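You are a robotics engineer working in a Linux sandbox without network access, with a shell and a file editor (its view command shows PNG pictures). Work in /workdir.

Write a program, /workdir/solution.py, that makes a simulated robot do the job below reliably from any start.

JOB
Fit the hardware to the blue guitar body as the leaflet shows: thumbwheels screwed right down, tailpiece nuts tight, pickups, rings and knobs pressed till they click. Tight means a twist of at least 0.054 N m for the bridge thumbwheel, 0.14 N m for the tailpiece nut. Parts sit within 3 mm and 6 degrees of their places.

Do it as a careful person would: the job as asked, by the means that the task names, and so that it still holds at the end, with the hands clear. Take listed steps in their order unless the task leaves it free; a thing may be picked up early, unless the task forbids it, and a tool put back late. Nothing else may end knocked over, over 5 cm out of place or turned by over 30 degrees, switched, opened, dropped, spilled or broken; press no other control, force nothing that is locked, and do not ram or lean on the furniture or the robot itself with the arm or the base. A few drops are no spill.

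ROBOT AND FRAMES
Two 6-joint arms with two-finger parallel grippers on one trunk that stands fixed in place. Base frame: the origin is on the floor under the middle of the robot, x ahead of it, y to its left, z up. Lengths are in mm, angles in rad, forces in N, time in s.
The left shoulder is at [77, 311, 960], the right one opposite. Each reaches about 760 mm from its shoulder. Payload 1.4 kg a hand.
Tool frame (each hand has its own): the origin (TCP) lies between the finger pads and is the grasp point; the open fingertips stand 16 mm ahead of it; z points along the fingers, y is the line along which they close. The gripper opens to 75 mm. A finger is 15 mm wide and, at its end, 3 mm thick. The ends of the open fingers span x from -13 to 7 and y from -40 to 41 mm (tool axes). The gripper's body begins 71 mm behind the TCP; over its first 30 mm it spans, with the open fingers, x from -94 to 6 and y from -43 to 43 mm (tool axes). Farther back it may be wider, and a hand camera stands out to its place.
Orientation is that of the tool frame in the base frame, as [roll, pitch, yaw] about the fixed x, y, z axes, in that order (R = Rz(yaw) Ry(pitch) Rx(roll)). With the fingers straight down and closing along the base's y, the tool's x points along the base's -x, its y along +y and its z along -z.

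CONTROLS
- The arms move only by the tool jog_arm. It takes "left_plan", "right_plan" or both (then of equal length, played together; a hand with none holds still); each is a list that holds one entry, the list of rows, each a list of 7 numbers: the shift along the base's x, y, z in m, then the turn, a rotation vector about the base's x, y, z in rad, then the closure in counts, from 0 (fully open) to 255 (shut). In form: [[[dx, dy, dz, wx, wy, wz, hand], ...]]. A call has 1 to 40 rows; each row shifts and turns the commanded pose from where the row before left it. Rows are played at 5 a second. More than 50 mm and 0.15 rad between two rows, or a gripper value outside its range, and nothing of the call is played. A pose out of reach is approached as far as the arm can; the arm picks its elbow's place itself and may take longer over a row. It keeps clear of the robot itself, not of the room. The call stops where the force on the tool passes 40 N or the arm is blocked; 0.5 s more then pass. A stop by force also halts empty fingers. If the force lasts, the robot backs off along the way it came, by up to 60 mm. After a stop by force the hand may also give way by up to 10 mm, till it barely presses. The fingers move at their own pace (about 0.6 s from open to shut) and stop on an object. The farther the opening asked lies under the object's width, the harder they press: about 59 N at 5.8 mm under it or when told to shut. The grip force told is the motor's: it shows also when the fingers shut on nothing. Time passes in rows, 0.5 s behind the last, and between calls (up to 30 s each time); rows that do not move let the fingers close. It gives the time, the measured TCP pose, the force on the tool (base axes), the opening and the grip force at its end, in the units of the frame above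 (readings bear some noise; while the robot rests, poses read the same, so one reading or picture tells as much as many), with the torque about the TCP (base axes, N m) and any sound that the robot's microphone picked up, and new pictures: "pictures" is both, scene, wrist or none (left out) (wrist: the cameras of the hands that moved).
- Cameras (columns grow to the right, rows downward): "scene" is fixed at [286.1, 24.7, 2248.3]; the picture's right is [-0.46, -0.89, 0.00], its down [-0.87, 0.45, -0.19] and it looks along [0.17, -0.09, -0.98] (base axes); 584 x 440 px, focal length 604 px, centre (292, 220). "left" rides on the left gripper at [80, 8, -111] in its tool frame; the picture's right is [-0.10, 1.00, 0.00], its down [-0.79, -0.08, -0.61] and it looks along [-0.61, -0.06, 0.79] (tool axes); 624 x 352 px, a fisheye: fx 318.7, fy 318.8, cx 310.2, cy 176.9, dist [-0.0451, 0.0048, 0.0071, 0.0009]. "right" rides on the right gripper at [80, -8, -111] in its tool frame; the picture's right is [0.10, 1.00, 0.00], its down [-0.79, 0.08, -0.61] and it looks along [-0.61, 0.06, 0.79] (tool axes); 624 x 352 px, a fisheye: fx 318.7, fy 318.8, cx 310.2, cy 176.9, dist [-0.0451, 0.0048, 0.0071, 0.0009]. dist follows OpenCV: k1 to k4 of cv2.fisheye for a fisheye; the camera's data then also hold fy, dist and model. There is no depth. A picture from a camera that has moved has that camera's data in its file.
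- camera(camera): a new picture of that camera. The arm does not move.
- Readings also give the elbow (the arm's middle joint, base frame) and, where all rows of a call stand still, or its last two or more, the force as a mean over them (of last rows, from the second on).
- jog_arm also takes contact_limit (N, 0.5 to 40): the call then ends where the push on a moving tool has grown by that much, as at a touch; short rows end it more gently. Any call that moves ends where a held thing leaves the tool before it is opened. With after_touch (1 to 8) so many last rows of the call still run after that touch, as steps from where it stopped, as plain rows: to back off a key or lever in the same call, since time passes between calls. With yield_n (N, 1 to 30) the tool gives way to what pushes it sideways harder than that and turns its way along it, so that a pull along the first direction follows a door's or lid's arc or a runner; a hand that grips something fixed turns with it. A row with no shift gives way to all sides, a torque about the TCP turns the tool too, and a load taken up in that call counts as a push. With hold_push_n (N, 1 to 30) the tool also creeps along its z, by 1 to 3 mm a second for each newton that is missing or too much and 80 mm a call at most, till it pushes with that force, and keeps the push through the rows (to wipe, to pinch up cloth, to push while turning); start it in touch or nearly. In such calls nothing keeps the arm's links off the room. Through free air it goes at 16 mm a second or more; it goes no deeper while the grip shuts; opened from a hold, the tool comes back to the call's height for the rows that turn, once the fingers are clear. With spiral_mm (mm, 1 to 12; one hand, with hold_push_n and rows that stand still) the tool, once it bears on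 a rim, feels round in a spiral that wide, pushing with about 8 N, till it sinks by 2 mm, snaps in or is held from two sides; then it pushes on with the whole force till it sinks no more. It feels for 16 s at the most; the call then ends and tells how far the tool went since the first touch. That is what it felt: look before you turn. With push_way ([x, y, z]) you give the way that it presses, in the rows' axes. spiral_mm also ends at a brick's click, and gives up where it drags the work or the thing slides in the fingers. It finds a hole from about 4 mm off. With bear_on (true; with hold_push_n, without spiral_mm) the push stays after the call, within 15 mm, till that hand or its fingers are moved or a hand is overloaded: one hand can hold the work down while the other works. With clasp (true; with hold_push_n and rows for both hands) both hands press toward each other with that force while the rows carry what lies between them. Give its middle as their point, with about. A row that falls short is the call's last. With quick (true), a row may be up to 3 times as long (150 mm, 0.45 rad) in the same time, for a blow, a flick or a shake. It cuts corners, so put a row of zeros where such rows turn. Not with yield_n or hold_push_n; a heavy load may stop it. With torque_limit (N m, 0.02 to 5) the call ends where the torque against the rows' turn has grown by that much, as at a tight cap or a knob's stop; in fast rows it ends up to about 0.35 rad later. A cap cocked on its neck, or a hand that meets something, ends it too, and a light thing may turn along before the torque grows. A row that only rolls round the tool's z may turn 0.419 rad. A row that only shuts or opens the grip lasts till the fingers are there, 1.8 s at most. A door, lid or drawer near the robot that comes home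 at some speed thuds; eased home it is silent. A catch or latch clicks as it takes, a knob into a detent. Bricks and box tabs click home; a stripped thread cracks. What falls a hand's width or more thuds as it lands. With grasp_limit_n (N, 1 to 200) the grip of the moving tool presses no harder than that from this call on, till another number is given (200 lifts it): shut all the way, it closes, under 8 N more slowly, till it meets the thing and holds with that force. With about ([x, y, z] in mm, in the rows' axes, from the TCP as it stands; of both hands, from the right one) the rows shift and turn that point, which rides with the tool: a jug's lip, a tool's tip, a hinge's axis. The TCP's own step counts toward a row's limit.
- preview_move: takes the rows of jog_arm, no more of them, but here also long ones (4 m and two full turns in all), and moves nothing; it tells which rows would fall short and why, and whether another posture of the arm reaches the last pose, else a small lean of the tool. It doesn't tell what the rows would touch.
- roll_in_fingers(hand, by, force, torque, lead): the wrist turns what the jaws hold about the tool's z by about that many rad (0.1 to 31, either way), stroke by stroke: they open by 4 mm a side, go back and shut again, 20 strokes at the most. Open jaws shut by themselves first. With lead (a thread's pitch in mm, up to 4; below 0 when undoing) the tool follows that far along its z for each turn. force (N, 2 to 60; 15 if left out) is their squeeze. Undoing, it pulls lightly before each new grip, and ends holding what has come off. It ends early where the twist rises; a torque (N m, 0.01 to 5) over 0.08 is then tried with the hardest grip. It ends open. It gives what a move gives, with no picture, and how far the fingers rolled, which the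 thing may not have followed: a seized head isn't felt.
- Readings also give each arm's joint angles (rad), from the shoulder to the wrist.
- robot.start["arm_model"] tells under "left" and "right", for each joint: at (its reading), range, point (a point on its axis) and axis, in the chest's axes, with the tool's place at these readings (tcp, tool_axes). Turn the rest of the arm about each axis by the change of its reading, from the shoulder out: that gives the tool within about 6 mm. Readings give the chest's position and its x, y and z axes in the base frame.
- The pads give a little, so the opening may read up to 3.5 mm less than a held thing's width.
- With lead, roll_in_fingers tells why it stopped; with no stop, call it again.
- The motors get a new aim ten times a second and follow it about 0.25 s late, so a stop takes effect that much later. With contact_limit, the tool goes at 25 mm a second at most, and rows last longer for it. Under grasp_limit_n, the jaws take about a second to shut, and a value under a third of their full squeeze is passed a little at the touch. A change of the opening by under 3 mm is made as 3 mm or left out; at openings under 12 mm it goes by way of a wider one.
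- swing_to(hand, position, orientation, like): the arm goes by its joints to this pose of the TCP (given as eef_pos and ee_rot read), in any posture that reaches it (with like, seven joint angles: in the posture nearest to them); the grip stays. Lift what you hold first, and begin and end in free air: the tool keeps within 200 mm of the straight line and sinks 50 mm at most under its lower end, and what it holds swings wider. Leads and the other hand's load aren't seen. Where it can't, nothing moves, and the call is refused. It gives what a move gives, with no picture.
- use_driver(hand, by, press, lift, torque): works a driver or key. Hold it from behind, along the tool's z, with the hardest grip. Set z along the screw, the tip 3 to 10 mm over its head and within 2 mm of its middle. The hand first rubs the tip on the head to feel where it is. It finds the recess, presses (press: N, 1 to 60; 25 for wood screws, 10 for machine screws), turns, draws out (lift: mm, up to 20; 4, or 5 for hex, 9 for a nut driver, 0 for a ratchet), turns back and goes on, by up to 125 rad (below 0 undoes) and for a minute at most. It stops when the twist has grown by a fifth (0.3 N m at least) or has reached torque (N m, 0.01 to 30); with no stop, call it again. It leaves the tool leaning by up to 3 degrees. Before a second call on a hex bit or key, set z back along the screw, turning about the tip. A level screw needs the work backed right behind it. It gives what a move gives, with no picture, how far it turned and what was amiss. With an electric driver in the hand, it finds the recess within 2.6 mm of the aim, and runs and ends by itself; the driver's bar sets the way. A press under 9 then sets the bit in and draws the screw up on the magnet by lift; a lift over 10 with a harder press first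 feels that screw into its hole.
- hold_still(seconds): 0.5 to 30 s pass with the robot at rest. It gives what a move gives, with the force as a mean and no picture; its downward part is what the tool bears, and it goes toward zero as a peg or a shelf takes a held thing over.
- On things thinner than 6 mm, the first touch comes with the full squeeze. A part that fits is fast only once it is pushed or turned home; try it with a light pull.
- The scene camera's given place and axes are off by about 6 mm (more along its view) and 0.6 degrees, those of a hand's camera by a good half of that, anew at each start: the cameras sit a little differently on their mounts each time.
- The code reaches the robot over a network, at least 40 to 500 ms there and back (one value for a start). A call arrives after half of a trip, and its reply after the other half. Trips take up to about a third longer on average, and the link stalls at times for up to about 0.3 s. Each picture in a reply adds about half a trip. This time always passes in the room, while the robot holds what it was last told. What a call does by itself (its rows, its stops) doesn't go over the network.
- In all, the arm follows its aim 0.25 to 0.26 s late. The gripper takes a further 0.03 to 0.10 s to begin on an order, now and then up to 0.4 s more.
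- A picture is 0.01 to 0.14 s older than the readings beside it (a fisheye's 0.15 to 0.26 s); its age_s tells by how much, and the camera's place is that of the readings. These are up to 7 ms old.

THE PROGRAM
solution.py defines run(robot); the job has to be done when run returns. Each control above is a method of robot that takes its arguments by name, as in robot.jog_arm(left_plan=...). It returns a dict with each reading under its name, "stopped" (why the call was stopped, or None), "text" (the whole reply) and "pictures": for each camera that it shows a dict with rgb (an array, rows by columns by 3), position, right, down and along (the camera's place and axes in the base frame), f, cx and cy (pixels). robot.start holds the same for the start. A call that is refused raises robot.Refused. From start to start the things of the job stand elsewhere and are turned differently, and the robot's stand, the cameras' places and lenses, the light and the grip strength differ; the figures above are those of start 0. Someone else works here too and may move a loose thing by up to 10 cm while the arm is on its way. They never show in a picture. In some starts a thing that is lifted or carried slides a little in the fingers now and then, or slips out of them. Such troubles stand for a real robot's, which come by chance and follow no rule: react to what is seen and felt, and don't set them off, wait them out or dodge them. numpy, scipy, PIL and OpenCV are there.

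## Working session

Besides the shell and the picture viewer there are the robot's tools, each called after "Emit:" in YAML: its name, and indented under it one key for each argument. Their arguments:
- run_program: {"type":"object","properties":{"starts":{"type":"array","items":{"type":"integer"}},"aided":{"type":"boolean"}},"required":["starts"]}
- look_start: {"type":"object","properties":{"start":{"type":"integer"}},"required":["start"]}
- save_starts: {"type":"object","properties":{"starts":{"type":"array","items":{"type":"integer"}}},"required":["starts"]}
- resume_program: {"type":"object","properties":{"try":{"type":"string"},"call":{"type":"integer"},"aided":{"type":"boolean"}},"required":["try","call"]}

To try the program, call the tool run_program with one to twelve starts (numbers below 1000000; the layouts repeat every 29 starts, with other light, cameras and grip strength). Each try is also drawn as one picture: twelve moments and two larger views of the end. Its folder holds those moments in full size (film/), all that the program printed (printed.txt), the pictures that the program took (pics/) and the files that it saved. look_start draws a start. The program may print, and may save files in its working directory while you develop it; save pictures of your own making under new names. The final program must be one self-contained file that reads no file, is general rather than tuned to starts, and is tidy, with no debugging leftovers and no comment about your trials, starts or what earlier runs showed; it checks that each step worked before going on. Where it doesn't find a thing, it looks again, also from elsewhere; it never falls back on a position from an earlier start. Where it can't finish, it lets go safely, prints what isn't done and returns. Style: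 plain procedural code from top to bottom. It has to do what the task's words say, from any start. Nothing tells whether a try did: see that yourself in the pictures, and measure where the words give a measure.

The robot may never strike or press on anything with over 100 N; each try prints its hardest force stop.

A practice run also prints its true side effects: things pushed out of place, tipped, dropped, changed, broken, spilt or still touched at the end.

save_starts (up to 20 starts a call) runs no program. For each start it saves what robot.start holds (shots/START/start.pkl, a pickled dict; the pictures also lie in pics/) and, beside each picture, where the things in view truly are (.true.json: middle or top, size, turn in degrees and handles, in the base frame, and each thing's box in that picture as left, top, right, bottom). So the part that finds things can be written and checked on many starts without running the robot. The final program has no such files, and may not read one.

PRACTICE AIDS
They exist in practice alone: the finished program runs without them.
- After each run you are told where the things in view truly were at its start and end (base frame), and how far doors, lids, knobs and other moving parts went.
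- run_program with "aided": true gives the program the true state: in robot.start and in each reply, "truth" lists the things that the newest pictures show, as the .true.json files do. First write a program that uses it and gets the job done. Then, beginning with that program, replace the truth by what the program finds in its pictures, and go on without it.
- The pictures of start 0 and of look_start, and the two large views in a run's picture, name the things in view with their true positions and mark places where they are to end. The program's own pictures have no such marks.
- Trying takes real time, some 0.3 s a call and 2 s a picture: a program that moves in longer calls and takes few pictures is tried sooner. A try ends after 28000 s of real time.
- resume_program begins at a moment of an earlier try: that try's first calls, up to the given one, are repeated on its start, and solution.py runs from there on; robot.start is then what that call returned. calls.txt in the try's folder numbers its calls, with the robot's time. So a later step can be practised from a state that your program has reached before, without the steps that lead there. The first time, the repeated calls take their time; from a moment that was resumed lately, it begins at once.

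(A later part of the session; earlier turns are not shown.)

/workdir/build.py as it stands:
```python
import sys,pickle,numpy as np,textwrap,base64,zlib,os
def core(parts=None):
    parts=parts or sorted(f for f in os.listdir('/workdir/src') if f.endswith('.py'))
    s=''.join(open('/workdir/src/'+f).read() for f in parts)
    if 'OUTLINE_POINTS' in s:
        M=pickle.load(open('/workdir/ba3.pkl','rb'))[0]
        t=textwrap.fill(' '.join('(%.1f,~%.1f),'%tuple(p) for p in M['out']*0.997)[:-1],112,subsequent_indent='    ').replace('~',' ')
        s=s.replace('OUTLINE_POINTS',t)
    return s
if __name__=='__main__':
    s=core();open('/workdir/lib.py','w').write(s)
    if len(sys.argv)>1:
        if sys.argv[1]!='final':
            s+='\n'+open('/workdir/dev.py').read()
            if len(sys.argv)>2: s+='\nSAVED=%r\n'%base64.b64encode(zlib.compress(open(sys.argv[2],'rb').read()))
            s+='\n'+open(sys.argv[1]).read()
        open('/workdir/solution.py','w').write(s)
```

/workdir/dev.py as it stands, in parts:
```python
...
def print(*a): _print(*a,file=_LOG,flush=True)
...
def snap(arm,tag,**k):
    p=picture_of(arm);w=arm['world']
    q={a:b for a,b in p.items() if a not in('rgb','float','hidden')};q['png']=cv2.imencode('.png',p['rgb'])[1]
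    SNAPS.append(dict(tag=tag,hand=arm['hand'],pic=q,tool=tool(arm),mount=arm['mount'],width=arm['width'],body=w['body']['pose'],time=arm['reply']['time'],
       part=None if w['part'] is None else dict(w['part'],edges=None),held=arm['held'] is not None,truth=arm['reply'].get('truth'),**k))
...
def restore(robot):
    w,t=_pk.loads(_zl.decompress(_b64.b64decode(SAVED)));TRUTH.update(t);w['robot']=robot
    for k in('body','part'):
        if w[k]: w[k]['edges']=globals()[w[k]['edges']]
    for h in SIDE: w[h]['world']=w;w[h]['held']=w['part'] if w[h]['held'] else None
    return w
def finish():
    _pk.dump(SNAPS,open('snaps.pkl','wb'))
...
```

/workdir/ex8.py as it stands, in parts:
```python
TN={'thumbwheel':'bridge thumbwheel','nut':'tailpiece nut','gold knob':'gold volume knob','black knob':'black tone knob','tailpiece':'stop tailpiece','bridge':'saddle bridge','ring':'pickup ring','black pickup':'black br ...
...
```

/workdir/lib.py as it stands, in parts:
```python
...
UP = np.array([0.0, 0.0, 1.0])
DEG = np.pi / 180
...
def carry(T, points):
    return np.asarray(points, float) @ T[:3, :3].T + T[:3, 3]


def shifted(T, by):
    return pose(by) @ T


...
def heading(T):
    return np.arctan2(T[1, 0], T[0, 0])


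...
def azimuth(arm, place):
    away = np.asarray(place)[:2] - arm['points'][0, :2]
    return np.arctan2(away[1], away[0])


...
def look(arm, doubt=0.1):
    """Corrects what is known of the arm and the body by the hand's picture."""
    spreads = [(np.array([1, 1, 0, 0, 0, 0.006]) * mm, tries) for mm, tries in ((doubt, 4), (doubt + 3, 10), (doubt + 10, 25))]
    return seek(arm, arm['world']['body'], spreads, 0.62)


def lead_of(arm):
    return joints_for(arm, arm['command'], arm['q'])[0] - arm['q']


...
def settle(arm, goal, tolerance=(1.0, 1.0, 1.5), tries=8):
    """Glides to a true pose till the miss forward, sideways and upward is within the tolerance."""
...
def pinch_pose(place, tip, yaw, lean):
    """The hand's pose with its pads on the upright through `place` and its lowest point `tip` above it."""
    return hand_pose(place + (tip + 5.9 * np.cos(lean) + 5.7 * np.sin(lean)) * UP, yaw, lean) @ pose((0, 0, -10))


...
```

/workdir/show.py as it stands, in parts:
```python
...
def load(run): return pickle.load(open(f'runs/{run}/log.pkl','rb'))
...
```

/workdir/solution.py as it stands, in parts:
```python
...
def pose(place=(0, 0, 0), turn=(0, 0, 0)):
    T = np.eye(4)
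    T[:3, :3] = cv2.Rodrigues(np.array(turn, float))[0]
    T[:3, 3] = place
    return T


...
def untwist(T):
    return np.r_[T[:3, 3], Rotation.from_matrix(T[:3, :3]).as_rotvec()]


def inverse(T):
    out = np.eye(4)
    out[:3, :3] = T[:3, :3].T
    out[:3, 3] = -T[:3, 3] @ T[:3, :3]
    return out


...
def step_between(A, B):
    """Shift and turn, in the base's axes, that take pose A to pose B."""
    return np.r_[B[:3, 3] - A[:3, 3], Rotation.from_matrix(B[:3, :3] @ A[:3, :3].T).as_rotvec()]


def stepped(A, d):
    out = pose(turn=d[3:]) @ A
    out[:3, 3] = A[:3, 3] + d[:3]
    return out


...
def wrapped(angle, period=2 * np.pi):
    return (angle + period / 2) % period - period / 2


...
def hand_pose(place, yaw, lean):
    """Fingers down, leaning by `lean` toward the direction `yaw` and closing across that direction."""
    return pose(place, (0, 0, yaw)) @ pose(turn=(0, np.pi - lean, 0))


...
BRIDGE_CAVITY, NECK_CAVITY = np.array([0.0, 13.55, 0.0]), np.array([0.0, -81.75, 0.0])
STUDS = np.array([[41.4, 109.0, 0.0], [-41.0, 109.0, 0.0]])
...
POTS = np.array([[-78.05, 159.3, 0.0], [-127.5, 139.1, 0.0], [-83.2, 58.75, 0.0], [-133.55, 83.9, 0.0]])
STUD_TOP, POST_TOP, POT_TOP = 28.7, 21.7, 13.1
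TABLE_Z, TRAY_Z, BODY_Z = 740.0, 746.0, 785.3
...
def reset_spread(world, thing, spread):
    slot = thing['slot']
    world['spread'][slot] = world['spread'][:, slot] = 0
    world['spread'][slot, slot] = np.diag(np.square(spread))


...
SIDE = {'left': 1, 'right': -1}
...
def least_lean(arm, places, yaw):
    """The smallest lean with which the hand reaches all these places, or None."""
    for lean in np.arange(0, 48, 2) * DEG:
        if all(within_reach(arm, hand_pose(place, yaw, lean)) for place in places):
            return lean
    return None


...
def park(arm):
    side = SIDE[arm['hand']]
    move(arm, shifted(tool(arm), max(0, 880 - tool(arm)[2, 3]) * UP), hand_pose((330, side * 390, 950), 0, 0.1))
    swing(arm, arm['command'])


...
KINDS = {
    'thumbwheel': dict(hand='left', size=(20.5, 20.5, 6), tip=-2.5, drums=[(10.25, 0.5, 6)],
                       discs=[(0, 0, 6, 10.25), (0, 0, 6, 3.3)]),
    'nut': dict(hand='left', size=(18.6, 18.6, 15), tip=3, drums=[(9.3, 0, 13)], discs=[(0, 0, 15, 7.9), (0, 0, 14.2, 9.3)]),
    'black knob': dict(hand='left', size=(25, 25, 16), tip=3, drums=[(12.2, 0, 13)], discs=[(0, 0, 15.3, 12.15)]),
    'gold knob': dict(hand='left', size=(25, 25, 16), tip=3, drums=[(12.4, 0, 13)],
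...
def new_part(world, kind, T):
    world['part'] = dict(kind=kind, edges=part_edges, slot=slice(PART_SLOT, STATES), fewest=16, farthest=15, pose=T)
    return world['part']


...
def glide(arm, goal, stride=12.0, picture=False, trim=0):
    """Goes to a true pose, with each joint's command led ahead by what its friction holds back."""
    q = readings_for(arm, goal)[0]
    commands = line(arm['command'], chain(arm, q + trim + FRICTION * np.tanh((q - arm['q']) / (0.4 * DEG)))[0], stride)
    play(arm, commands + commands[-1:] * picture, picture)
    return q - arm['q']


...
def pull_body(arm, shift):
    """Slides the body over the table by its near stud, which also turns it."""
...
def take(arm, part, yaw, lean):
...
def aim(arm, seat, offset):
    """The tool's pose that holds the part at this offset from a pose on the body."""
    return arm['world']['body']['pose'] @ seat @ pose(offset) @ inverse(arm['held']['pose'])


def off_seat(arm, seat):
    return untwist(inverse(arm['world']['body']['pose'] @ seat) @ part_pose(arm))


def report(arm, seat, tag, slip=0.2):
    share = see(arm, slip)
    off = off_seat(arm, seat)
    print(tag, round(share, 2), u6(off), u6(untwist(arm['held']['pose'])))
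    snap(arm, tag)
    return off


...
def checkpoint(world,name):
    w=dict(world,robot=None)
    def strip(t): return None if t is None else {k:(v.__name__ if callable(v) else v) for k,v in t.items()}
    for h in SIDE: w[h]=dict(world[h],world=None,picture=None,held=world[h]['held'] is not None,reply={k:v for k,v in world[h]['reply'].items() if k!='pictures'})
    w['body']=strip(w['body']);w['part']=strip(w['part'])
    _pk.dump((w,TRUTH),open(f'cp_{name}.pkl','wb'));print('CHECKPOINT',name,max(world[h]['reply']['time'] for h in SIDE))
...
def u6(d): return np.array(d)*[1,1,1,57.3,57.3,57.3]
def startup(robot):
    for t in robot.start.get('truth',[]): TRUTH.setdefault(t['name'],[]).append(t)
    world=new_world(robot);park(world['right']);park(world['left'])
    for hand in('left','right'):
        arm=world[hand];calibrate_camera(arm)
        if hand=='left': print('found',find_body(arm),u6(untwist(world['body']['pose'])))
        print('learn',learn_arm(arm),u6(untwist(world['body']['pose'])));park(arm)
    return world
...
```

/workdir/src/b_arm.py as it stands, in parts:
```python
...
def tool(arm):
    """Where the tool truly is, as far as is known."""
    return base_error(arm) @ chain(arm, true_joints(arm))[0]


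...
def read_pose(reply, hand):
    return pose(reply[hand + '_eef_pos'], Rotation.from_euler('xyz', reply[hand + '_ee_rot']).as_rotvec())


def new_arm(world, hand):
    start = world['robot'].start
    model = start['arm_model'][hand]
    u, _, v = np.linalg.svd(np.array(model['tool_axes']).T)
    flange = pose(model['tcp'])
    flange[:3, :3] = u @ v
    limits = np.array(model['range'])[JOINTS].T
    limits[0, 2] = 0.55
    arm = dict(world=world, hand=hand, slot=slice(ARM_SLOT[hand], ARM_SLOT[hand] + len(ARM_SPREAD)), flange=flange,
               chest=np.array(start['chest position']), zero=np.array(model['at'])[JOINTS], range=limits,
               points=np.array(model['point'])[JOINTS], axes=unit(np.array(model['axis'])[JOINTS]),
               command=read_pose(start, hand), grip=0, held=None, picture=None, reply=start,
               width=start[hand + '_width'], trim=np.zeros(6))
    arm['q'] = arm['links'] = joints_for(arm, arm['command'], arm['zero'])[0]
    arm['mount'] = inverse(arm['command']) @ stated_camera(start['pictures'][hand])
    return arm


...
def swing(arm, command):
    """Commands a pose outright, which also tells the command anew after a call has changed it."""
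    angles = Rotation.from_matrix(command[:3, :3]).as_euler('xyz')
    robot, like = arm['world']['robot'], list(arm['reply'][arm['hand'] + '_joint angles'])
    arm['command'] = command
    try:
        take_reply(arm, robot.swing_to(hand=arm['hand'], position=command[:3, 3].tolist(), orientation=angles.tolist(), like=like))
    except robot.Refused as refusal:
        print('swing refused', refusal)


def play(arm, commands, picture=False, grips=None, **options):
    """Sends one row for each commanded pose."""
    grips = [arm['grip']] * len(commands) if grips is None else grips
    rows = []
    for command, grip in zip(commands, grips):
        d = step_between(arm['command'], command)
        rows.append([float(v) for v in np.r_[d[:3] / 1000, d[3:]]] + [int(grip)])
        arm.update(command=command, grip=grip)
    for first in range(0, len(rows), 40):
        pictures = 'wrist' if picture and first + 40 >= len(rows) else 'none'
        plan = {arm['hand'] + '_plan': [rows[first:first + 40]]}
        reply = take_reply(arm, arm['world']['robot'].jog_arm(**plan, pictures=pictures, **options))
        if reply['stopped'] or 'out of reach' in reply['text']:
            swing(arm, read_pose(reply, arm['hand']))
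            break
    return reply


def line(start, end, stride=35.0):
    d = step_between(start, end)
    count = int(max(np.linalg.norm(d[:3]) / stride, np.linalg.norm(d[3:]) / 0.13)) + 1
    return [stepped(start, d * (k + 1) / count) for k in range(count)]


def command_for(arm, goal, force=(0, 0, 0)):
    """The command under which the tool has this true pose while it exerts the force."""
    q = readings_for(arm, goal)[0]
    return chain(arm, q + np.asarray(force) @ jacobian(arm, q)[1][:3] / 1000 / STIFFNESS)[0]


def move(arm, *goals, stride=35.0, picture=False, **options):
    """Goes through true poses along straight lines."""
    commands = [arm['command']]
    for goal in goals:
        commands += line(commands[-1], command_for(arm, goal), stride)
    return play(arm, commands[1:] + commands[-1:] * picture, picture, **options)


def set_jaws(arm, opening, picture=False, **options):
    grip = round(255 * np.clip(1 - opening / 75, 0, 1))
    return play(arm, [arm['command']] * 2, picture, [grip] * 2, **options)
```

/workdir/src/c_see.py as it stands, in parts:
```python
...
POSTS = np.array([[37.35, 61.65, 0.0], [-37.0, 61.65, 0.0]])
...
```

```bash
cd /workdir; grep -n -E " 165.6 s| 95.2 s| 240.5 s" runs/019_start24/calls.txt runs/019_start9/calls.txt; sed -n 160,200p runs/019_start24/log.txt | cut -c1-260; grep -n -E "CHECKPOINT|on pin|true|>>|screw lean" runs/019_start9/log.txt | cut -c1-220 | head -14; ls runs/019_start24/film runs/019_start24/pics | head -30
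```

```text
runs/019_start24/calls.txt:62:62 95.2 s swing_to
runs/019_start24/calls.txt:112:112 165.6 s jog_arm
runs/019_start24/calls.txt:125:125 240.5 s jog_arm
before [-1.89  0.01 26.01 -0.05  0.1  -0.07]
   . 105 160.2 l [425.48  93.98 809.  ] lead [0.13 0.29 0.12 0.27 0.25 0.04] F [-0.2, -0.3, 0.5] [0.06, 0.06, -0.02] w 19.2 25.6
peck 0.63 [ 0.01  0.15 10.49 -0.08 -0.57 -0.05] [   2.97   -0.06   14.81    0.04 -142.42    0.11]
   . 106 161.4 l [425.95  93.7  805.51] lead [ 0.14  0.38 -0.3   0.49  0.22  0.04] F [-1.1, 0.0, 0.2] [-0.04, -0.05, -0.01] w 19.2 25.6
down 0.57 [ 0.64  0.07  7.38 -0.1  -0.62 -0.03] [   2.94   -0.06   14.61    0.03 -142.48    0.1 ]
   . 107 162.9 l [425.73  93.77 803.35] lead [ 0.09  0.71 -0.07 -0.26  0.21 -0.05] F [-2.3, 1.5, 3.8] [-0.03, 0.09, 0.03] w 19.2 25.4
down 0.56 [ 0.19  0.04  5.33 -0.13 -0.36 -0.02] [   2.99   -0.04   14.49    0.03 -142.49    0.1 ]
   . 108 164.3 l [425.86  93.67 803.52] lead [ 0.02  0.71 -0.05 -0.28  0.12 -0.01] F [-1.55, 1.02, 1.83] [0.02, 0.03, -0.02] w 29.3 0.0
   . 109 165.6 l [424.87  94.19 844.3 ] lead [ 0.12 -0.41 -0.38  0.55  0.03  0.04] F [2.0, -1.7, -1.9] [0.0, -0.03, 0.04] w 29.3 0.0
TRUE [('stop tailpiece', [440.0, 147.0, 796.0], [789.0, 803.0], 0), ('bridge thumbwheel', [432.0, 88.0, 793.0], [790.0, 796.0], 0)]
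CHECKPOINT wheel1 165.6
screw lean 0.0
   . 110 167.7 l [430.24  91.9  831.51] lead [-0.02  1.02 -1.65  1.15 -0.03  0.17] F [-3.8, 1.5, 0.0] [-0.03, -0.01, -0.02] w 29.3 0.0
on pin 0.72 [ 0.28 -0.15  4.27  0.03  0.13  0.04]
   true [([432.0, 88.0, 793.0], -135.0, [790.0, 796.0])]
   . 111 169.3 l [430.27  92.29 804.53] lead [ 0.13  0.69 -0.53  0.26  0.07  0.15] F [1.0, -0.1, 0.6] [0.03, 0.03, -0.02] w 29.3 0.1
      settle [-1.34  1.31  1.05]
   . 112 170.1 l [430.01  92.4  804.87] lead [ 0.1   0.44 -0.72  0.38  0.11  0.1 ] F [-2.4, 2.0, 0.5] [0.01, -0.01, -0.02] w 29.3 0.1
      settle [-1.62  1.28  0.71]
   . 113 171.0 l [431.28  91.39 805.41] lead [ 0.08  0.34 -0.46  0.23  0.14  0.07] F [-2.4, 0.6, -1.0] [0.0, -0.04, 0.0] w 29.3 0.2
      settle [-0.01  1.02  0.17]
   . 114 171.8 l [431.15  91.46 805.61] lead [ 0.22  0.06 -0.31  0.06  0.17  0.08] F [-5.7, 3.2, -0.2] [-0.02, -0.09, -0.01] w 29.3 0.1
      settle [-0.17  1.02 -0.03]
   . 115 172.7 l [432.11  91.45 805.42] lead [ 0.17  0.08 -0.33  0.28 -0.16 -0.07] F [-0.2, 0.2, -0.8] [0.02, 0.01, -0.01] w 29.3 0.1
      settle [0.67 1.48 0.16]
   . 116 173.6 l [429.65  91.09 803.96] lead [-0.04  0.07 -0.72  0.49 -0.09  0.04] F [-5.6, 3.7, 0.2] [-0.05, -0.07, -0.03] w 29.3 0.0
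      settle [-1.29 -0.04  1.62]
   . 117 174.4 l [430.28  90.75 804.4 ] lead [-0.03 -0.1  -0.79  0.47 -0.01  0.2 ] F [-0.7, -0.5, -0.2] [-0.01, 0.01, -0.03] w 29.3 0.0
      settle [-0.57 -0.03  1.18]
on pin 0.57 [ 0.25 -0.22  4.7   0.03  0.06  0.01]
   true [([432.0, 88.0, 793.0], -135.0, [790.0, 796.0])]
   >> 237.2 the grip shut on nothing ['fingers rolled: 1.763', 'strokes: 3', 'stopped: the grip shut on nothing']
   . 118 237.2 l [429.27  90.75 815.95] lead [ -5.51  15.99 -26.65  10.4   -0.59 120.48] F [0.03, -0.12, 0.61] [-0.08, -0.03, -0.01] w 4.6 12.8
   . 119 238.2 l [429.22  90.67 815.95] lead [ -5.52  15.98 -26.63  10.39  -0.59 120.47] F [0.19, -0.11, 0.16] [0.05, 0.0, -0.02] w 32.4 0.0
on pin 0.8 [-0.29  0.62  4.88 -0.2  -0.28  0.12]
   true [([432.0, 88.0, 793.0], 125.0, [790.0, 796.0])]
   . 120 239.4 l [429.51  90.25 816.09] lead [ 0.    0.01  0.01 -0.02  0.   -0.  ] F [0.0, -0.2, -0.5] [-0.02, 0.04, 0.01] w 32.4 0.1
   . 121 240.5 l [428.09  91.42 872.37] lead [-0.12 -0.46 -0.06  0.12 -0.04  0.34] F [-1.3, 1.0, -1.5] [-0.02, -0.05, -0.05] w 32.4 0.0
CHECKPOINT screwed1 240.5
FETCH thumbwheel [636.1  355.77 754.  ] lean 32.0 yaw 5.529051955026545 -21.60183182433796
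   . 122 245.9 l [631.16 351.26 824.96] lead [-0.34  0.66 -1.08  0.91 -0.06  0.18] F [-3.7, -0.7, -0.4] [-0.04, -0.08, -0.09] w 36.5 0.0
71:CHECKPOINT near 92.8
244:CHECKPOINT wheel1 197.4
245:screw lean 0.0
247:on pin 0.69 [-0.17  0.52  5.79  0.07  0.11  0.11]
248:   true [([376.0, 36.0, 794.0], -130.0, [791.0, 797.0])]
259:on pin 0.69 [0.03 0.07 5.16 0.06 0.04 0.  ]
260:   true [([376.0, 36.0, 794.0], -130.0, [791.0, 797.0])]
261:   >> 281.5 the grip shut on nothing ['fingers rolled: 1.78', 'strokes: 4', 'stopped: the grip shut on nothing']
264:on pin 0.79 [-0.28  0.74  4.77 -0.21 -0.34  0.25]
265:   true [([376.0, 37.0, 793.0], 129.0, [790.0, 796.0])]
268:CHECKPOINT screwed1 284.6
283:   >> 299.0 stopped in row 3 (left hand): the held thing left the tool; the commanded pose is now the measured one ['stopped in row 3 (left hand): the held thing left the tool; the commanded pose is now the measured 
runs/019_start24/film:
00_0s.png
01_23s.png
02_47s.png
03_69s.png
04_94s.png
05_118s.png
06_142s.png
07_237s.png
08_296s.png
09_368s.png
10_456s.png
11_551s.png

runs/019_start24/pics:
000_left.json
000_left.png
000_right.json
000_right.png
000_scene.json
000_scene.png
008_left.json
008_left.png
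010_left.json
010_left.png
013_left.json
013_left.png
015_left.json
015_left.png
016_scene.json
```

```bash
cd /workdir; cat > ex11.py <<'E'
def tr(arm,kind):
    return [(t['centre'],t['yaw'],t['foot_top_z']) for t in arm['reply'].get('truth',[]) if t['name']==TN[kind] and t['centre'][2]>780]
def run(robot):
    try:
        world=restore(robot);arm=world['left'];k=1
        p=carry(world['body']['pose'],POSTS[k]);az=azimuth(arm,p)
        arm['grip']=round(255*(1-32/75));move(arm,pinch_pose(p,30,az+0.9,0),picture=True);look(arm)
        for n,f in enumerate((4,4,4,6,6,8,10,14,20,30,45,200)):
            p=carry(world['body']['pose'],POSTS[k]);tip=3.5
            settle(arm,pinch_pose(p,tip,az+0.9,0),(1.2,1.5,1.2));set_jaws(arm,0,grasp_limit_n=f);set_jaws(arm,0,True)
            print('GRIP',n,f,arm['width'],arm['reply']['left_grip_force'],tr(arm,'thumbwheel'))
            for j in range(3):
                us=(np.arange(1,6)+5*j)/15
                c=[command_for(arm,pinch_pose(p,tip,az+0.9-1.8*u,0)) for u in us]
                play(arm,c+c[-1:]*2,True)
                print('STROKE',n,j,'lead6 %.2f'%(lead_of(arm)[5]/DEG),'yaw %.1f'%(heading(tool(arm))/DEG),arm['reply']['left_moment'],arm['width'],arm['reply']['left_grip_force'],tr(arm,'thumbwheel'))
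            set_jaws(arm,32);play(arm,[command_for(arm,pinch_pose(p,tip+1,az-0.9+1.8*u,0)) for u in np.r_[1:16,15]/15],True);look(arm);snap(arm,'back')
        move(arm,shifted(tool(arm),60*UP))
    except Exception: _tb.print_exc();print(_tb.format_exc())
    finally: finish()
E
cat ex8.py ex11.py > ex.py; python3 build.py ex.py runs/019_start24/cp_wheel1.pkl
```

```text
(no output)
```

Emit:
resume_program:
  try: "019_start24"
  call: 112
  aided: true

```text
start 24: the program ran to its end; ended at 364 s after 110 calls; force stops 0; side effects: none; picture: runs/020_start24/film.png
truly, at the start (base frame, mm): saddle bridge middle [439.0, -326.0, 753.0], turned -90.0 degrees; stop tailpiece middle [440.0, -246.0, 753.0], turned -90.0 degrees; silver neck pickup middle [655.0, -328.0, 760.0], turned -90.0 degrees; pickup ring middle [550.0, -327.0, 750.0], turned -90.0 degrees; black bridge pickup middle [648.0, -259.0, 760.0], turned 83.0 degrees; pickup ring middle [551.0, -247.0, 750.0], turned -90.0 degrees; bridge thumbwheel middle [633.0, 426.0, 756.0], turned -90.0 degrees; tailpiece nut middle [537.0, 461.0, 753.0], turned 109.0 degrees; gold volume knob middle [500.0, 509.0, 748.0], turned 150.0 degrees; black tone knob middle [446.0, 446.0, 754.0], turned 179.0 degrees; bridge thumbwheel middle [633.0, 350.0, 756.0], turned -90.0 degrees; tailpiece nut middle [555.0, 314.0, 753.0], turned -58.0 degrees; gold volume knob middle [494.0, 332.0, 754.0], turned -162.0 degrees; black tone knob middle [403.0, 336.0, 754.0], turned -30.0 degrees; hand microphone middle [234.0, 519.0, 774.0], turned 94.0 degrees; pick dish middle [30.0, 520.0, 765.0], turned 90.0 degrees
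truly, at the end (base frame, mm): saddle bridge middle [439.0, -326.0, 753.0], turned -90.0 degrees; stop tailpiece middle [440.0, 147.0, 796.0], turned -60.0 degrees; silver neck pickup middle [655.0, -328.0, 760.0], turned -90.0 degrees; pickup ring middle [550.0, -327.0, 750.0], turned -90.0 degrees; black bridge pickup middle [648.0, -259.0, 760.0], turned 83.0 degrees; pickup ring middle [551.0, -247.0, 750.0], turned -90.0 degrees; bridge thumbwheel middle [633.0, 426.0, 756.0], turned -90.0 degrees; tailpiece nut middle [537.0, 461.0, 753.0], turned 109.0 degrees; gold volume knob middle [500.0, 509.0, 748.0], turned 150.0 degrees; black tone knob middle [446.0, 446.0, 754.0], turned 179.0 degrees; bridge thumbwheel middle [432.0, 89.0, 791.0], turned -130.0 degrees; tailpiece nut middle [555.0, 315.0, 753.0], turned -58.0 degrees; gold volume knob middle [494.0, 332.0, 754.0], turned -162.0 degrees; black tone knob middle [403.0, 336.0, 754.0], turned -30.0 degrees; blue guitar body middle [495.0, 52.0, 777.0], turned -60.0 degrees; pickup tray middle [543.0, -287.0, 746.0], turned -90.0 degrees
```

```bash
cd /workdir; grep -E "GRIP|STROKE|>>|Error" runs/020_start24/log.txt | cut -c1-200
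```

```text
GRIP 0 4 20.4 6.8 [([432.0, 88.0, 794.0], -135.0, [790.0, 797.0])]
STROKE 0 0 lead6 -0.74 yaw 168.7 [0.01, -0.03, 0.03] 20.4 6.9 [([432.0, 88.0, 793.0], -168.0, [790.0, 796.0])]
STROKE 0 1 lead6 -0.52 yaw 134.2 [0.04, 0.03, 0.06] 20.4 7.2 [([432.0, 88.0, 793.0], 158.0, [790.0, 796.0])]
STROKE 0 2 lead6 -0.68 yaw 100.0 [0.01, -0.03, 0.03] 20.4 7.7 [([432.0, 88.0, 793.0], 124.0, [790.0, 796.0])]
GRIP 1 4 20.2 4.7 [([432.0, 88.0, 793.0], 124.0, [790.0, 796.0])]
STROKE 1 0 lead6 -0.69 yaw 168.8 [-0.06, -0.03, 0.04] 19.9 2.5 [([432.0, 88.0, 793.0], 97.0, [790.0, 796.0])]
STROKE 1 1 lead6 -0.62 yaw 134.2 [0.02, 0.01, 0.03] 19.9 3.1 [([432.0, 88.0, 793.0], 63.0, [790.0, 796.0])]
STROKE 1 2 lead6 -0.34 yaw 99.6 [0.0, -0.04, 0.03] 19.9 2.4 [([432.0, 88.0, 793.0], 28.0, [790.0, 796.0])]
GRIP 2 4 20.2 6.4 [([432.0, 88.0, 793.0], 28.0, [790.0, 796.0])]
STROKE 2 0 lead6 -0.34 yaw 168.5 [0.01, -0.03, 0.03] 19.9 6.4 [([432.0, 88.0, 793.0], -7.0, [790.0, 796.0])]
STROKE 2 1 lead6 -0.41 yaw 134.1 [-0.01, -0.07, 0.04] 19.9 6.8 [([432.0, 88.0, 793.0], -41.0, [790.0, 796.0])]
STROKE 2 2 lead6 -0.43 yaw 99.7 [0.0, -0.01, 0.02] 19.9 5.9 [([432.0, 88.0, 793.0], -76.0, [790.0, 796.0])]
GRIP 3 6 20.4 7.3 [([432.0, 88.0, 793.0], -76.0, [790.0, 796.0])]
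STROKE 3 0 lead6 -0.45 yaw 168.5 [-0.01, -0.01, 0.01] 20.4 7.3 [([432.0, 88.0, 793.0], -110.0, [790.0, 796.0])]
STROKE 3 1 lead6 -0.57 yaw 134.3 [-0.01, -0.04, 0.03] 20.4 6.9 [([432.0, 88.0, 793.0], -144.0, [790.0, 796.0])]
STROKE 3 2 lead6 -0.67 yaw 100.0 [0.0, 0.0, 0.04] 20.4 7.3 [([432.0, 88.0, 793.0], -179.0, [790.0, 796.0])]
GRIP 4 6 20.4 7.4 [([432.0, 88.0, 793.0], -179.0, [790.0, 796.0])]
STROKE 4 0 lead6 -0.46 yaw 168.5 [0.03, 0.04, 0.05] 20.4 7.1 [([432.0, 88.0, 793.0], 148.0, [790.0, 796.0])]
STROKE 4 1 lead6 -0.35 yaw 134.0 [0.0, -0.02, 0.01] 20.4 7.2 [([432.0, 88.0, 792.0], 114.0, [789.0, 795.0])]
STROKE 4 2 lead6 -0.60 yaw 99.9 [0.01, 0.03, 0.02] 20.4 6.7 [([432.0, 88.0, 792.0], 79.0, [789.0, 795.0])]
GRIP 5 8 20.4 6.0 [([432.0, 88.0, 792.0], 80.0, [789.0, 795.0])]
STROKE 5 0 lead6 -0.61 yaw 168.8 [0.07, 0.04, 0.04] 20.4 6.3 [([432.0, 88.0, 792.0], 47.0, [789.0, 795.0])]
STROKE 5 1 lead6 -0.72 yaw 134.4 [0.03, 0.02, 0.07] 20.4 6.0 [([432.0, 88.0, 792.0], 13.0, [789.0, 795.0])]
STROKE 5 2 lead6 -0.74 yaw 100.0 [-0.02, -0.01, 0.0] 20.4 5.6 [([432.0, 88.0, 792.0], -21.0, [789.0, 795.0])]
GRIP 6 10 19.9 12.1 [([432.0, 88.0, 792.0], -21.0, [789.0, 795.0])]
STROKE 6 0 lead6 -0.43 yaw 168.5 [-0.04, -0.02, 0.02] 19.7 10.9 [([432.0, 88.0, 792.0], -53.0, [789.0, 795.0])]
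STROKE 6 1 lead6 -0.63 yaw 134.3 [-0.03, -0.05, 0.02] 19.7 11.0 [([432.0, 88.0, 792.0], -84.0, [789.0, 795.0])]
STROKE 6 2 lead6 -0.55 yaw 99.8 [0.01, 0.03, 0.05] 19.7 10.2 [([432.0, 88.0, 792.0], -118.0, [789.0, 795.0])]
GRIP 7 14 19.4 14.4 [([432.0, 88.0, 792.0], -118.0, [789.0, 795.0])]
STROKE 7 0 lead6 -0.13 yaw 168.3 [0.05, 0.04, 0.05] 19.4 14.2 [([432.0, 88.0, 792.0], -153.0, [789.0, 795.0])]
STROKE 7 1 lead6 -0.39 yaw 134.0 [0.05, -0.08, 0.05] 19.4 13.8 [([432.0, 88.0, 792.0], 173.0, [789.0, 795.0])]
STROKE 7 2 lead6 -0.44 yaw 99.7 [-0.02, 0.05, 0.02] 19.4 14.3 [([432.0, 88.0, 792.0], 138.0, [789.0, 795.0])]
GRIP 8 20 19.7 16.8 [([432.0, 88.0, 792.0], 138.0, [789.0, 795.0])]
STROKE 8 0 lead6 -0.38 yaw 168.6 [0.05, 0.02, 0.02] 19.7 17.0 [([432.0, 88.0, 792.0], 103.0, [789.0, 795.0])]
STROKE 8 1 lead6 -0.35 yaw 134.0 [0.02, 0.01, 0.05] 19.7 16.8 [([432.0, 88.0, 792.0], 68.0, [789.0, 795.0])]
STROKE 8 2 lead6 -0.64 yaw 99.9 [-0.02, 0.01, 0.02] 19.7 16.5 [([432.0, 88.0, 791.0], 34.0, [788.0, 795.0])]
GRIP 9 30 19.7 28.1 [([432.0, 88.0, 791.0], 33.0, [788.0, 794.0])]
STROKE 9 0 lead6 -0.69 yaw 168.6 [0.0, 0.05, 0.05] 19.7 27.7 [([432.0, 88.0, 791.0], 0.0, [788.0, 794.0])]
STROKE 9 1 lead6 -0.45 yaw 134.0 [0.0, -0.02, 0.05] 19.7 28.8 [([432.0, 88.0, 791.0], -35.0, [788.0, 794.0])]
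STROKE 9 2 lead6 -0.49 yaw 99.8 [-0.02, -0.07, 0.05] 19.7 27.9 [([432.0, 88.0, 791.0], -70.0, [788.0, 794.0])]
GRIP 10 45 19.7 40.4 [([432.0, 88.0, 791.0], -70.0, [788.0, 794.0])]
STROKE 10 0 lead6 -0.27 yaw 168.4 [0.17, -0.06, 0.07] 19.7 40.1 [([432.0, 88.0, 791.0], -103.0, [788.0, 794.0])]
STROKE 10 1 lead6 -1.88 yaw 135.5 [0.05, 0.01, 0.24] 19.7 41.0 [([432.0, 88.0, 791.0], -135.0, [788.0, 794.0])]
STROKE 10 2 lead6 -2.40 yaw 101.8 [0.01, 0.01, 0.29] 19.7 39.9 [([432.0, 88.0, 791.0], -135.0, [788.0, 794.0])]
GRIP 11 200 19.7 58.0 [([432.0, 88.0, 791.0], -135.0, [788.0, 794.0])]
STROKE 11 0 lead6 -2.73 yaw 171.0 [0.1, 0.02, 0.41] 19.7 57.5 [([432.0, 88.0, 791.0], -135.0, [788.0, 794.0])]
STROKE 11 1 lead6 -2.96 yaw 136.6 [0.03, 0.08, 0.46] 19.4 58.1 [([432.0, 88.0, 791.0], -135.0, [788.0, 794.0])]
   >> 356.9 stopped in row 6 (left hand): the held thing left the tool; the commanded pose is now the measured one ['stopped in row 6 (left hand): the held thing left the tool; the commanded pose is n
STROKE 11 2 lead6 -0.21 yaw 100.2 [-0.01, -0.02, 0.02] 0.0 44.6 [([432.0, 89.0, 791.0], -130.0, [788.0, 794.0])]
```

```bash
cd /workdir; python3 - <<'E'
import json,glob
for s in range(29):
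    T={}
    for f in glob.glob(f'shots/{s}/pics/*scene.true.json'):
        for t in json.load(open(f))['things']: T.setdefault(t['name'],[]).append(t)
    o=[]
    for n in('stop tailpiece','saddle bridge','pickup ring','black bridge pickup','silver neck pickup'):
        for t in T.get(n,[]): o.append('%s(%d,%d,%d|%d)'%(n[:2],*t['centre'][:2],t['foot_top_z'][0]-740,t['yaw']))
    print(s,' '.join(o))
E
python3 - <<'E'
import pickle,numpy as np
s=pickle.load(open('/workdir/shots/0/start.pkl','rb'));print(np.array(s['arm_model']['left']['range']))
E
```

```text
0 st(437,-345,6|-91) sa(436,-425,6|-91) pi(547,-427,6|-91) pi(548,-347,6|-91) bl(653,-349,6|-91) si(652,-429,6|-91)
1 st(359,-259,6|-90) sa(359,-339,6|-90) pi(470,-339,6|-90) pi(470,-259,6|-90) bl(575,-260,6|-90) si(586,-345,6|-177)
2 st(385,-256,6|-91) sa(384,-336,6|-91) pi(495,-338,6|-91) pi(496,-258,6|-91) bl(582,-259,6|-173) si(600,-340,6|-91)
3 st(452,-253,6|-90) sa(452,-333,6|-90) pi(563,-333,6|-90) pi(563,-253,6|-90) bl(668,-254,6|-90) si(668,-334,6|-90)
4 st(408,-239,6|-92) sa(405,-319,6|-92) pi(516,-323,6|-92) pi(519,-244,6|-92) bl(624,-247,6|-92) si(621,-327,6|-92)
5 st(383,-206,6|-89) sa(385,-286,6|-89) pi(496,-284,6|-89) pi(494,-204,6|-89) bl(599,-203,6|-89) si(601,-283,6|-89)
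6 st(416,-301,6|-90) sa(416,-381,6|-90) pi(527,-381,6|-90) pi(527,-301,6|-90) bl(632,-302,6|-90) si(632,-382,6|-90)
7 st(369,-303,6|-92) sa(367,-383,6|-92) pi(478,-386,6|-92) pi(480,-306,6|-92) bl(585,-308,6|-92) si(589,-408,6|81)
8 st(374,-392,6|-90) sa(374,-472,6|-90) pi(485,-472,6|-90) pi(485,-392,6|-90) bl(590,-391,6|-90) si(590,-471,6|-90)
9 st(370,-302,6|-90) sa(369,-382,6|-90) pi(480,-382,6|-90) pi(481,-302,6|-90) bl(586,-303,6|-90) si(585,-383,6|-90)
10 st(443,-355,6|-89) sa(445,-435,6|-89) pi(556,-432,6|-89) pi(554,-352,6|-89) bl(652,-337,6|-65) si(661,-429,6|-89)
11 st(425,-248,6|-90) sa(425,-328,6|-90) pi(536,-328,6|-90) pi(536,-248,6|-90) bl(641,-248,6|-90) si(641,-328,6|-90)
12 st(382,-239,6|-91) sa(381,-319,6|-91) pi(492,-321,6|-91) pi(493,-241,6|-91) bl(598,-244,6|-91) si(597,-324,6|-91)
13 st(429,-348,6|-92) sa(426,-428,6|-92) pi(537,-432,6|-92) pi(540,-352,6|-92) bl(650,-370,6|68) si(642,-435,6|-92)
14 st(372,-356,6|-88) sa(375,-436,6|-88) pi(485,-433,6|-88) pi(483,-353,6|-88) bl(588,-349,6|-88) si(590,-429,6|-88)
15 st(372,-296,6|-89) sa(373,-376,6|-89) pi(484,-374,6|-89) pi(483,-294,6|-89) bl(592,-270,6|-92) si(589,-373,6|-89)
16 st(379,-303,6|-91) sa(378,-383,6|-91) pi(489,-385,6|-91) pi(490,-305,6|-91) bl(595,-306,6|-91) si(594,-386,6|-91)
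17 st(375,-348,6|-90) sa(375,-428,6|-90) pi(486,-428,6|-90) pi(486,-348,6|-90) bl(591,-348,6|-90) si(603,-405,6|94)
18 st(392,-352,6|-91) sa(391,-432,6|-91) pi(502,-433,6|-91) pi(503,-353,6|-91) bl(608,-354,6|-91) si(607,-434,6|-91)
19 st(388,-352,6|-88) sa(391,-432,6|-88) pi(502,-428,6|-88) pi(499,-348,6|-88) bl(604,-343,6|-88) si(598,-413,6|-101)
20 st(382,-250,6|-90) sa(382,-330,6|-90) pi(493,-330,6|-90) pi(493,-250,6|-90) bl(598,-250,6|-90) si(598,-330,6|-90)
21 st(396,-310,6|-88) sa(398,-390,6|-88) pi(509,-387,6|-88) pi(507,-307,6|-88) bl(612,-303,6|-88) si(614,-383,6|-88)
22 st(391,-253,6|-89) sa(393,-333,6|-89) pi(504,-330,6|-89) pi(502,-250,6|-89) bl(616,-241,6|51) si(609,-328,6|-89)
23 st(423,-403,6|-92) sa(421,-483,6|-92) pi(532,-486,6|-92) pi(534,-406,6|-92) bl(639,-409,6|-92) si(648,-477,6|102)
24 st(440,-246,6|-90) sa(439,-326,6|-90) pi(550,-327,6|-90) pi(551,-247,6|-90) bl(648,-259,6|83) si(655,-328,6|-90)
25 st(429,-354,6|-88) sa(431,-434,6|-88) pi(542,-431,6|-88) pi(540,-351,6|-88) bl(645,-347,6|-88) si(647,-427,6|-88)
26 st(389,-243,6|-90) sa(389,-323,6|-90) pi(500,-323,6|-90) pi(500,-243,6|-90) bl(605,-244,6|-90) si(615,-336,6|73)
27 st(359,-351,6|-92) sa(356,-430,6|-92) pi(467,-435,6|-92) pi(470,-355,6|-92) bl(588,-365,6|-8) si(572,-439,6|-92)
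28 st(372,-406,6|-88) sa(374,-486,6|-88) pi(485,-484,6|-88) pi(483,-404,6|-88) bl(593,-411,6|8) si(590,-481,6|-88)
[[-2.58309  3.01942]
 [-1.53589  2.05949]
 [ 0.       0.     ]
 [ 0.03491  3.05433]
 [-1.53589  1.53589]
 [ 0.03491  3.10669]
 [-2.05949  2.05949]]
```

```bash
cd /workdir; python3 - <<'E'
import re
s=open('src/b_arm.py').read()
s=s.replace("""    except robot.Refused as refusal:
        print('swing refused', refusal)
""","""        arm['synced'] = True
    except robot.Refused as refusal:
        print('swing refused', refusal)  # dbg
        arm['synced'] = False
""")
s=s.replace("""            swing(arm, read_pose(reply, arm['hand']))
            break""","""            arm.update(command=read_pose(reply, arm['hand']), synced=False)
            break""")
s=s.replace("width=start[hand + '_width'], trim=np.zeros(6))","width=start[hand + '_width'], synced=False)")
open('src/b_arm.py','w').write(s)
s=open('build.py').read()
s=s.replace("        open('/workdir/solution.py','w').write(s)","""        else: s=''.join(l for l in s.splitlines(True) if not l.rstrip().endswith('# dbg'))
        open('/workdir/solution.py','w').write(s)""")
open('build.py','w').write(s)
E
cat > ex12.py <<'E'
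TN={'thumbwheel':'bridge thumbwheel','nut':'tailpiece nut','gold knob':'gold volume knob','black knob':'black tone knob','tailpiece':'stop tailpiece','bridge':'saddle bridge','ring':'pickup ring','black pickup':'black bridge pickup','silver pickup':'silver neck pickup'}
def true_part(arm,kind):
    world=arm['world'];move(arm,shifted(tool(arm),max(0,870-tool(arm)[2,3])*UP),hand_pose((420,world['body']['pose'][1,3]+340*SIDE[arm['hand']],900),0,0.1),picture=True)
    if not arm.get('synced'): a=tool(arm);swing(arm,arm['command']);print('RESYNC',u6(step_between(a,tool(arm))));play(arm,[arm['command']],True)
    snap(arm,'over')
    L=[t for t in arm['reply']['truth'] if t['name']==TN[kind] and t['foot_top_z'][0]<760];t=L[0]
    p=carry(world['gauge'],t['centre']);p[2]=t['foot_top_z'][0]
    part=new_part(world,kind,pose(p,(t['yaw']+90)*DEG*UP));reset_spread(world,part,(4,4,0.3,0.002,0.002,0.03 if KINDS[kind]['hand']=='right' else 1e-4));return part
def fetch(world,kind,place):
    arm=world[KINDS[kind]['hand']];part=true_part(arm,kind);p=part['pose'][:3,3];B=world['body']['pose'];q=carry(B,place)
    rnd=arm['hand']=='left'
    yaw=azimuth(arm,p) if rnd else wrapped(heading(part['pose']),np.pi);yaw2=azimuth(arm,q) if rnd else heading(B)
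    lean=max(least_lean(arm,[p+5*UP,p+70*UP,p+120*UP],yaw),least_lean(arm,[q+10*UP,q+70*UP],yaw2));print('FETCH',kind,p,'lean',lean/DEG,'yaw',yaw/DEG,yaw2/DEG)
    take(arm,part,yaw,lean)
    T=arm['held']['pose'];return arm,pose(place,(yaw2-heading(B)+wrapped(heading(tool(arm)@T)-yaw))*UP if not rnd else (yaw2-yaw+heading(tool(arm)@T)-heading(B))*UP)
def tr(arm,kind):
    return [(t['centre'],t['yaw'],t['tilt'],t['foot_top_z']) for t in arm['reply'].get('truth',[]) if t['name']==TN[kind] and t['foot_top_z'][1]>780]
def lower(arm,seat,h):
    for k in range(2):
        c=command_for(arm,aim(arm,seat,(0,0,h)),(0,0,-2-3*k));play(arm,line(arm['command'],c,4)+[c],True);report(arm,seat,'down');print('TRUE',tr(arm,arm['held']['kind']))
def let_go(arm):
    kind=arm['held']['kind'];w=arm['width'];move(arm,tool(arm));set_jaws(arm,w+10);arm['held']=None;arm['world']['part']=None
    move(arm,shifted(tool(arm),45*UP),picture=True);look(arm);snap(arm,'left');print('TRUE',tr(arm,kind))
def begin(robot):
    world=startup(robot);b=TRUTH['blue guitar body'][-1]
    world['gauge']=world['body']['pose']@inverse(pose((b['centre'][0]+.1,b['centre'][1]+1.4,BODY_Z),(b['yaw']+90)*DEG*UP))
    arm=world['left'];body=world['body'];goal=body['pose'][:3,3]+(-185,-3,0)
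    for k in(3,2,1): print('pull',pull_body(arm,(goal-body['pose'][:3,3])*(1,1,0)/k),u6(untwist(body['pose'])))
    park(arm);checkpoint(world,'near');return world
def thread_on(arm, seat, top):
    move(arm, aim(arm, seat, (0, 0, top + 22)), picture=True)
    report(arm, seat, 'over', 1)
    glide(arm, aim(arm, seat, (0, 0, top + 7)), picture=True)
    report(arm, seat, 'near')
    fw=pose(turn=(heading(tool(arm))+np.pi)*UP)[:3,:3];S=(arm['world']['body']['pose']@seat)[:3,:3].T@fw
    for n,(x, y) in enumerate(((0,0),(0,0),(0,.8),(0,-.8),(-1.5,0),(1.5,0),(0,1.5),(0,-1.5),(0,0))):
        settle(arm, aim(arm, seat, S@(x, y, top + 5)), (1.0, 0.6, 2.0))
        print('before', u6(off_seat(arm, seat)))
        c0=arm['command'];g=tool(arm);c=stepped(c0,step_between(command_for(arm,g),command_for(arm,shifted(g,-6*UP),(0,0,-6))))
        commands = line(c0,c,3)
        if n:
            for dx in(-5,5,0): commands+=line(commands[-1],shifted(c,fw@(dx,0,0)),1.5)
        play(arm, commands + commands[-1:], True)
        z=report(arm, seat, 'peck')[2];print('TRUE',tr(arm,arm['held']['kind']))
        if z < top - 2.2:
            print('ON',n);return True
        glide(arm, aim(arm, seat, S@(x, y, top + 9)))
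    return False
def screw(arm,kind,pin,tip,pitch,f,limit):
    world=arm['world'];d=KINDS[kind]['size'][0];turned=0;H=1.55
    p=carry(world['body']['pose'],pin);az=azimuth(arm,p);h=arm['hand']
    arm['grip']=round(255*(1-(d+12)/75));move(arm,pinch_pose(p,tip+25,az+H,0),picture=True);look(arm);snap(arm,'screw')
    for n in range(12):
        p=carry(world['body']['pose'],pin)
        settle(arm,pinch_pose(p,tip-min(turned/6.28,3)*pitch,az+H,0),(1.2,1.5,1.2));set_jaws(arm,0,grasp_limit_n=f);w=arm['width']
        c0=arm['command'];y0=arm['q'][5];axis=-tool(arm)[:3,2]
        r=play(arm,[stepped(c0,np.r_[0,0,0,-axis*2*H*u]) for u in np.arange(1,22)/21],True,torque_limit=limit);turned+=abs(arm['q'][5]-y0)
        print('STROKE',n,'w',w,arm['width'],r[h+'_grip_force'],'turned %.2f'%(turned/6.283),'lead6 %.2f'%(lead_of(arm)[5]/DEG),r[h+'_moment'],tr(arm,kind))
        if r['stopped']:
            for j in range(3):
                c=stepped(arm['command'],np.r_[0,0,0,-axis*0.04]);r=play(arm,[c,c,c],True);print('TIGHT',arm['width'],'q6 %.2f lead6 %.2f'%(arm['q'][5]/DEG,lead_of(arm)[5]/DEG),r[h+'_moment'],tr(arm,kind))
            set_jaws(arm,d+12);move(arm,shifted(tool(arm),45*UP),picture=True);look(arm);snap(arm,'tight');print('TRUE',tr(arm,kind));return
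        set_jaws(arm,d+12);c1=arm['command'];play(arm,line(c1,stepped(c1,np.r_[0,0,0,axis*H]))+line(stepped(c1,np.r_[0,0,0,axis*H]),c0))
    move(arm,shifted(tool(arm),45*UP))
def push(arm,seat):
    kind=arm['held']['kind'];set_jaws(arm,0,grasp_limit_n=200);g=tool(arm)
    for f in(10,14,18,22,26,30):
        c=command_for(arm,shifted(g,-2*UP),(0,0,-f));r=play(arm,line(arm['command'],c,3)+[c],True);print('PUSH',f,r.get(arm['hand']+'_mean force',r[arm['hand']+'_contact_force']),u6(step_between(g,tool(arm))),tr(arm,kind));report(arm,seat,'push')
        if 'click' in r['text']: break
    play(arm,line(arm['command'],command_for(arm,tool(arm)),6))
def install(world,kind,place):
    arm,seat=fetch(world,kind,place);top={'tailpiece':STUD_TOP,'nut':STUD_TOP,'thumbwheel':POST_TOP,'bridge':POST_TOP,'black pickup':0,'silver pickup':0,'ring':world.get('ptop',9)}.get(kind,POT_TOP)
    if not thread_on(arm,seat,top):
        print('FAILED',kind);move(arm,shifted(tool(arm),40*UP),hand_pose((380,SIDE[arm['hand']]*330,800),0,0.3));let_go(arm);return
    lower(arm,seat,{'tailpiece':4,'nut':19,'thumbwheel':5,'bridge':9,'black pickup':-16,'silver pickup':-16,'ring':1}.get(kind,5))
    if 'pickup' in kind or 'knob' in kind or kind=='ring': push(arm,seat)
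    if 'pickup' in kind: world['ptop']=tr(arm,kind)[0][3][1]-BODY_Z
    let_go(arm)
    if kind!='tailpiece' and kind!='thumbwheel': world['body']['covered']+=list(POSTS) if kind=='bridge' else [place]
    if kind=='thumbwheel': screw(arm,kind,place,4.5,0.8,30,0.08)
    if kind=='nut': screw(arm,kind,place,26,1.25,200,0.15)
def run(robot):
    try:
        world=begin(robot);last=None
        A=[('tailpiece',STUDS.mean(0)),('thumbwheel',POSTS[1]),('nut',STUDS[1]),('black knob',POTS[0]),('gold knob',POTS[2])]
        B=[('black pickup',BRIDGE_CAVITY),('ring',BRIDGE_CAVITY),('silver pickup',NECK_CAVITY),('bridge',POSTS.mean(0))]
        for n,(kind,place) in enumerate(A if world['body']['pose'][1,3]<20 else B):
            h=KINDS[kind]['hand']
            if last and last!=h: park(world[last])
            last=h;install(world,kind,place);checkpoint(world,'s%d'%n)
        park(world[last])
    except Exception: _tb.print_exc();print(_tb.format_exc())
    finally: finish()
E
python3 build.py ex12.py; python3 -c "import ast;ast.parse(open('solution.py').read())"
```

```text
(no output)
```

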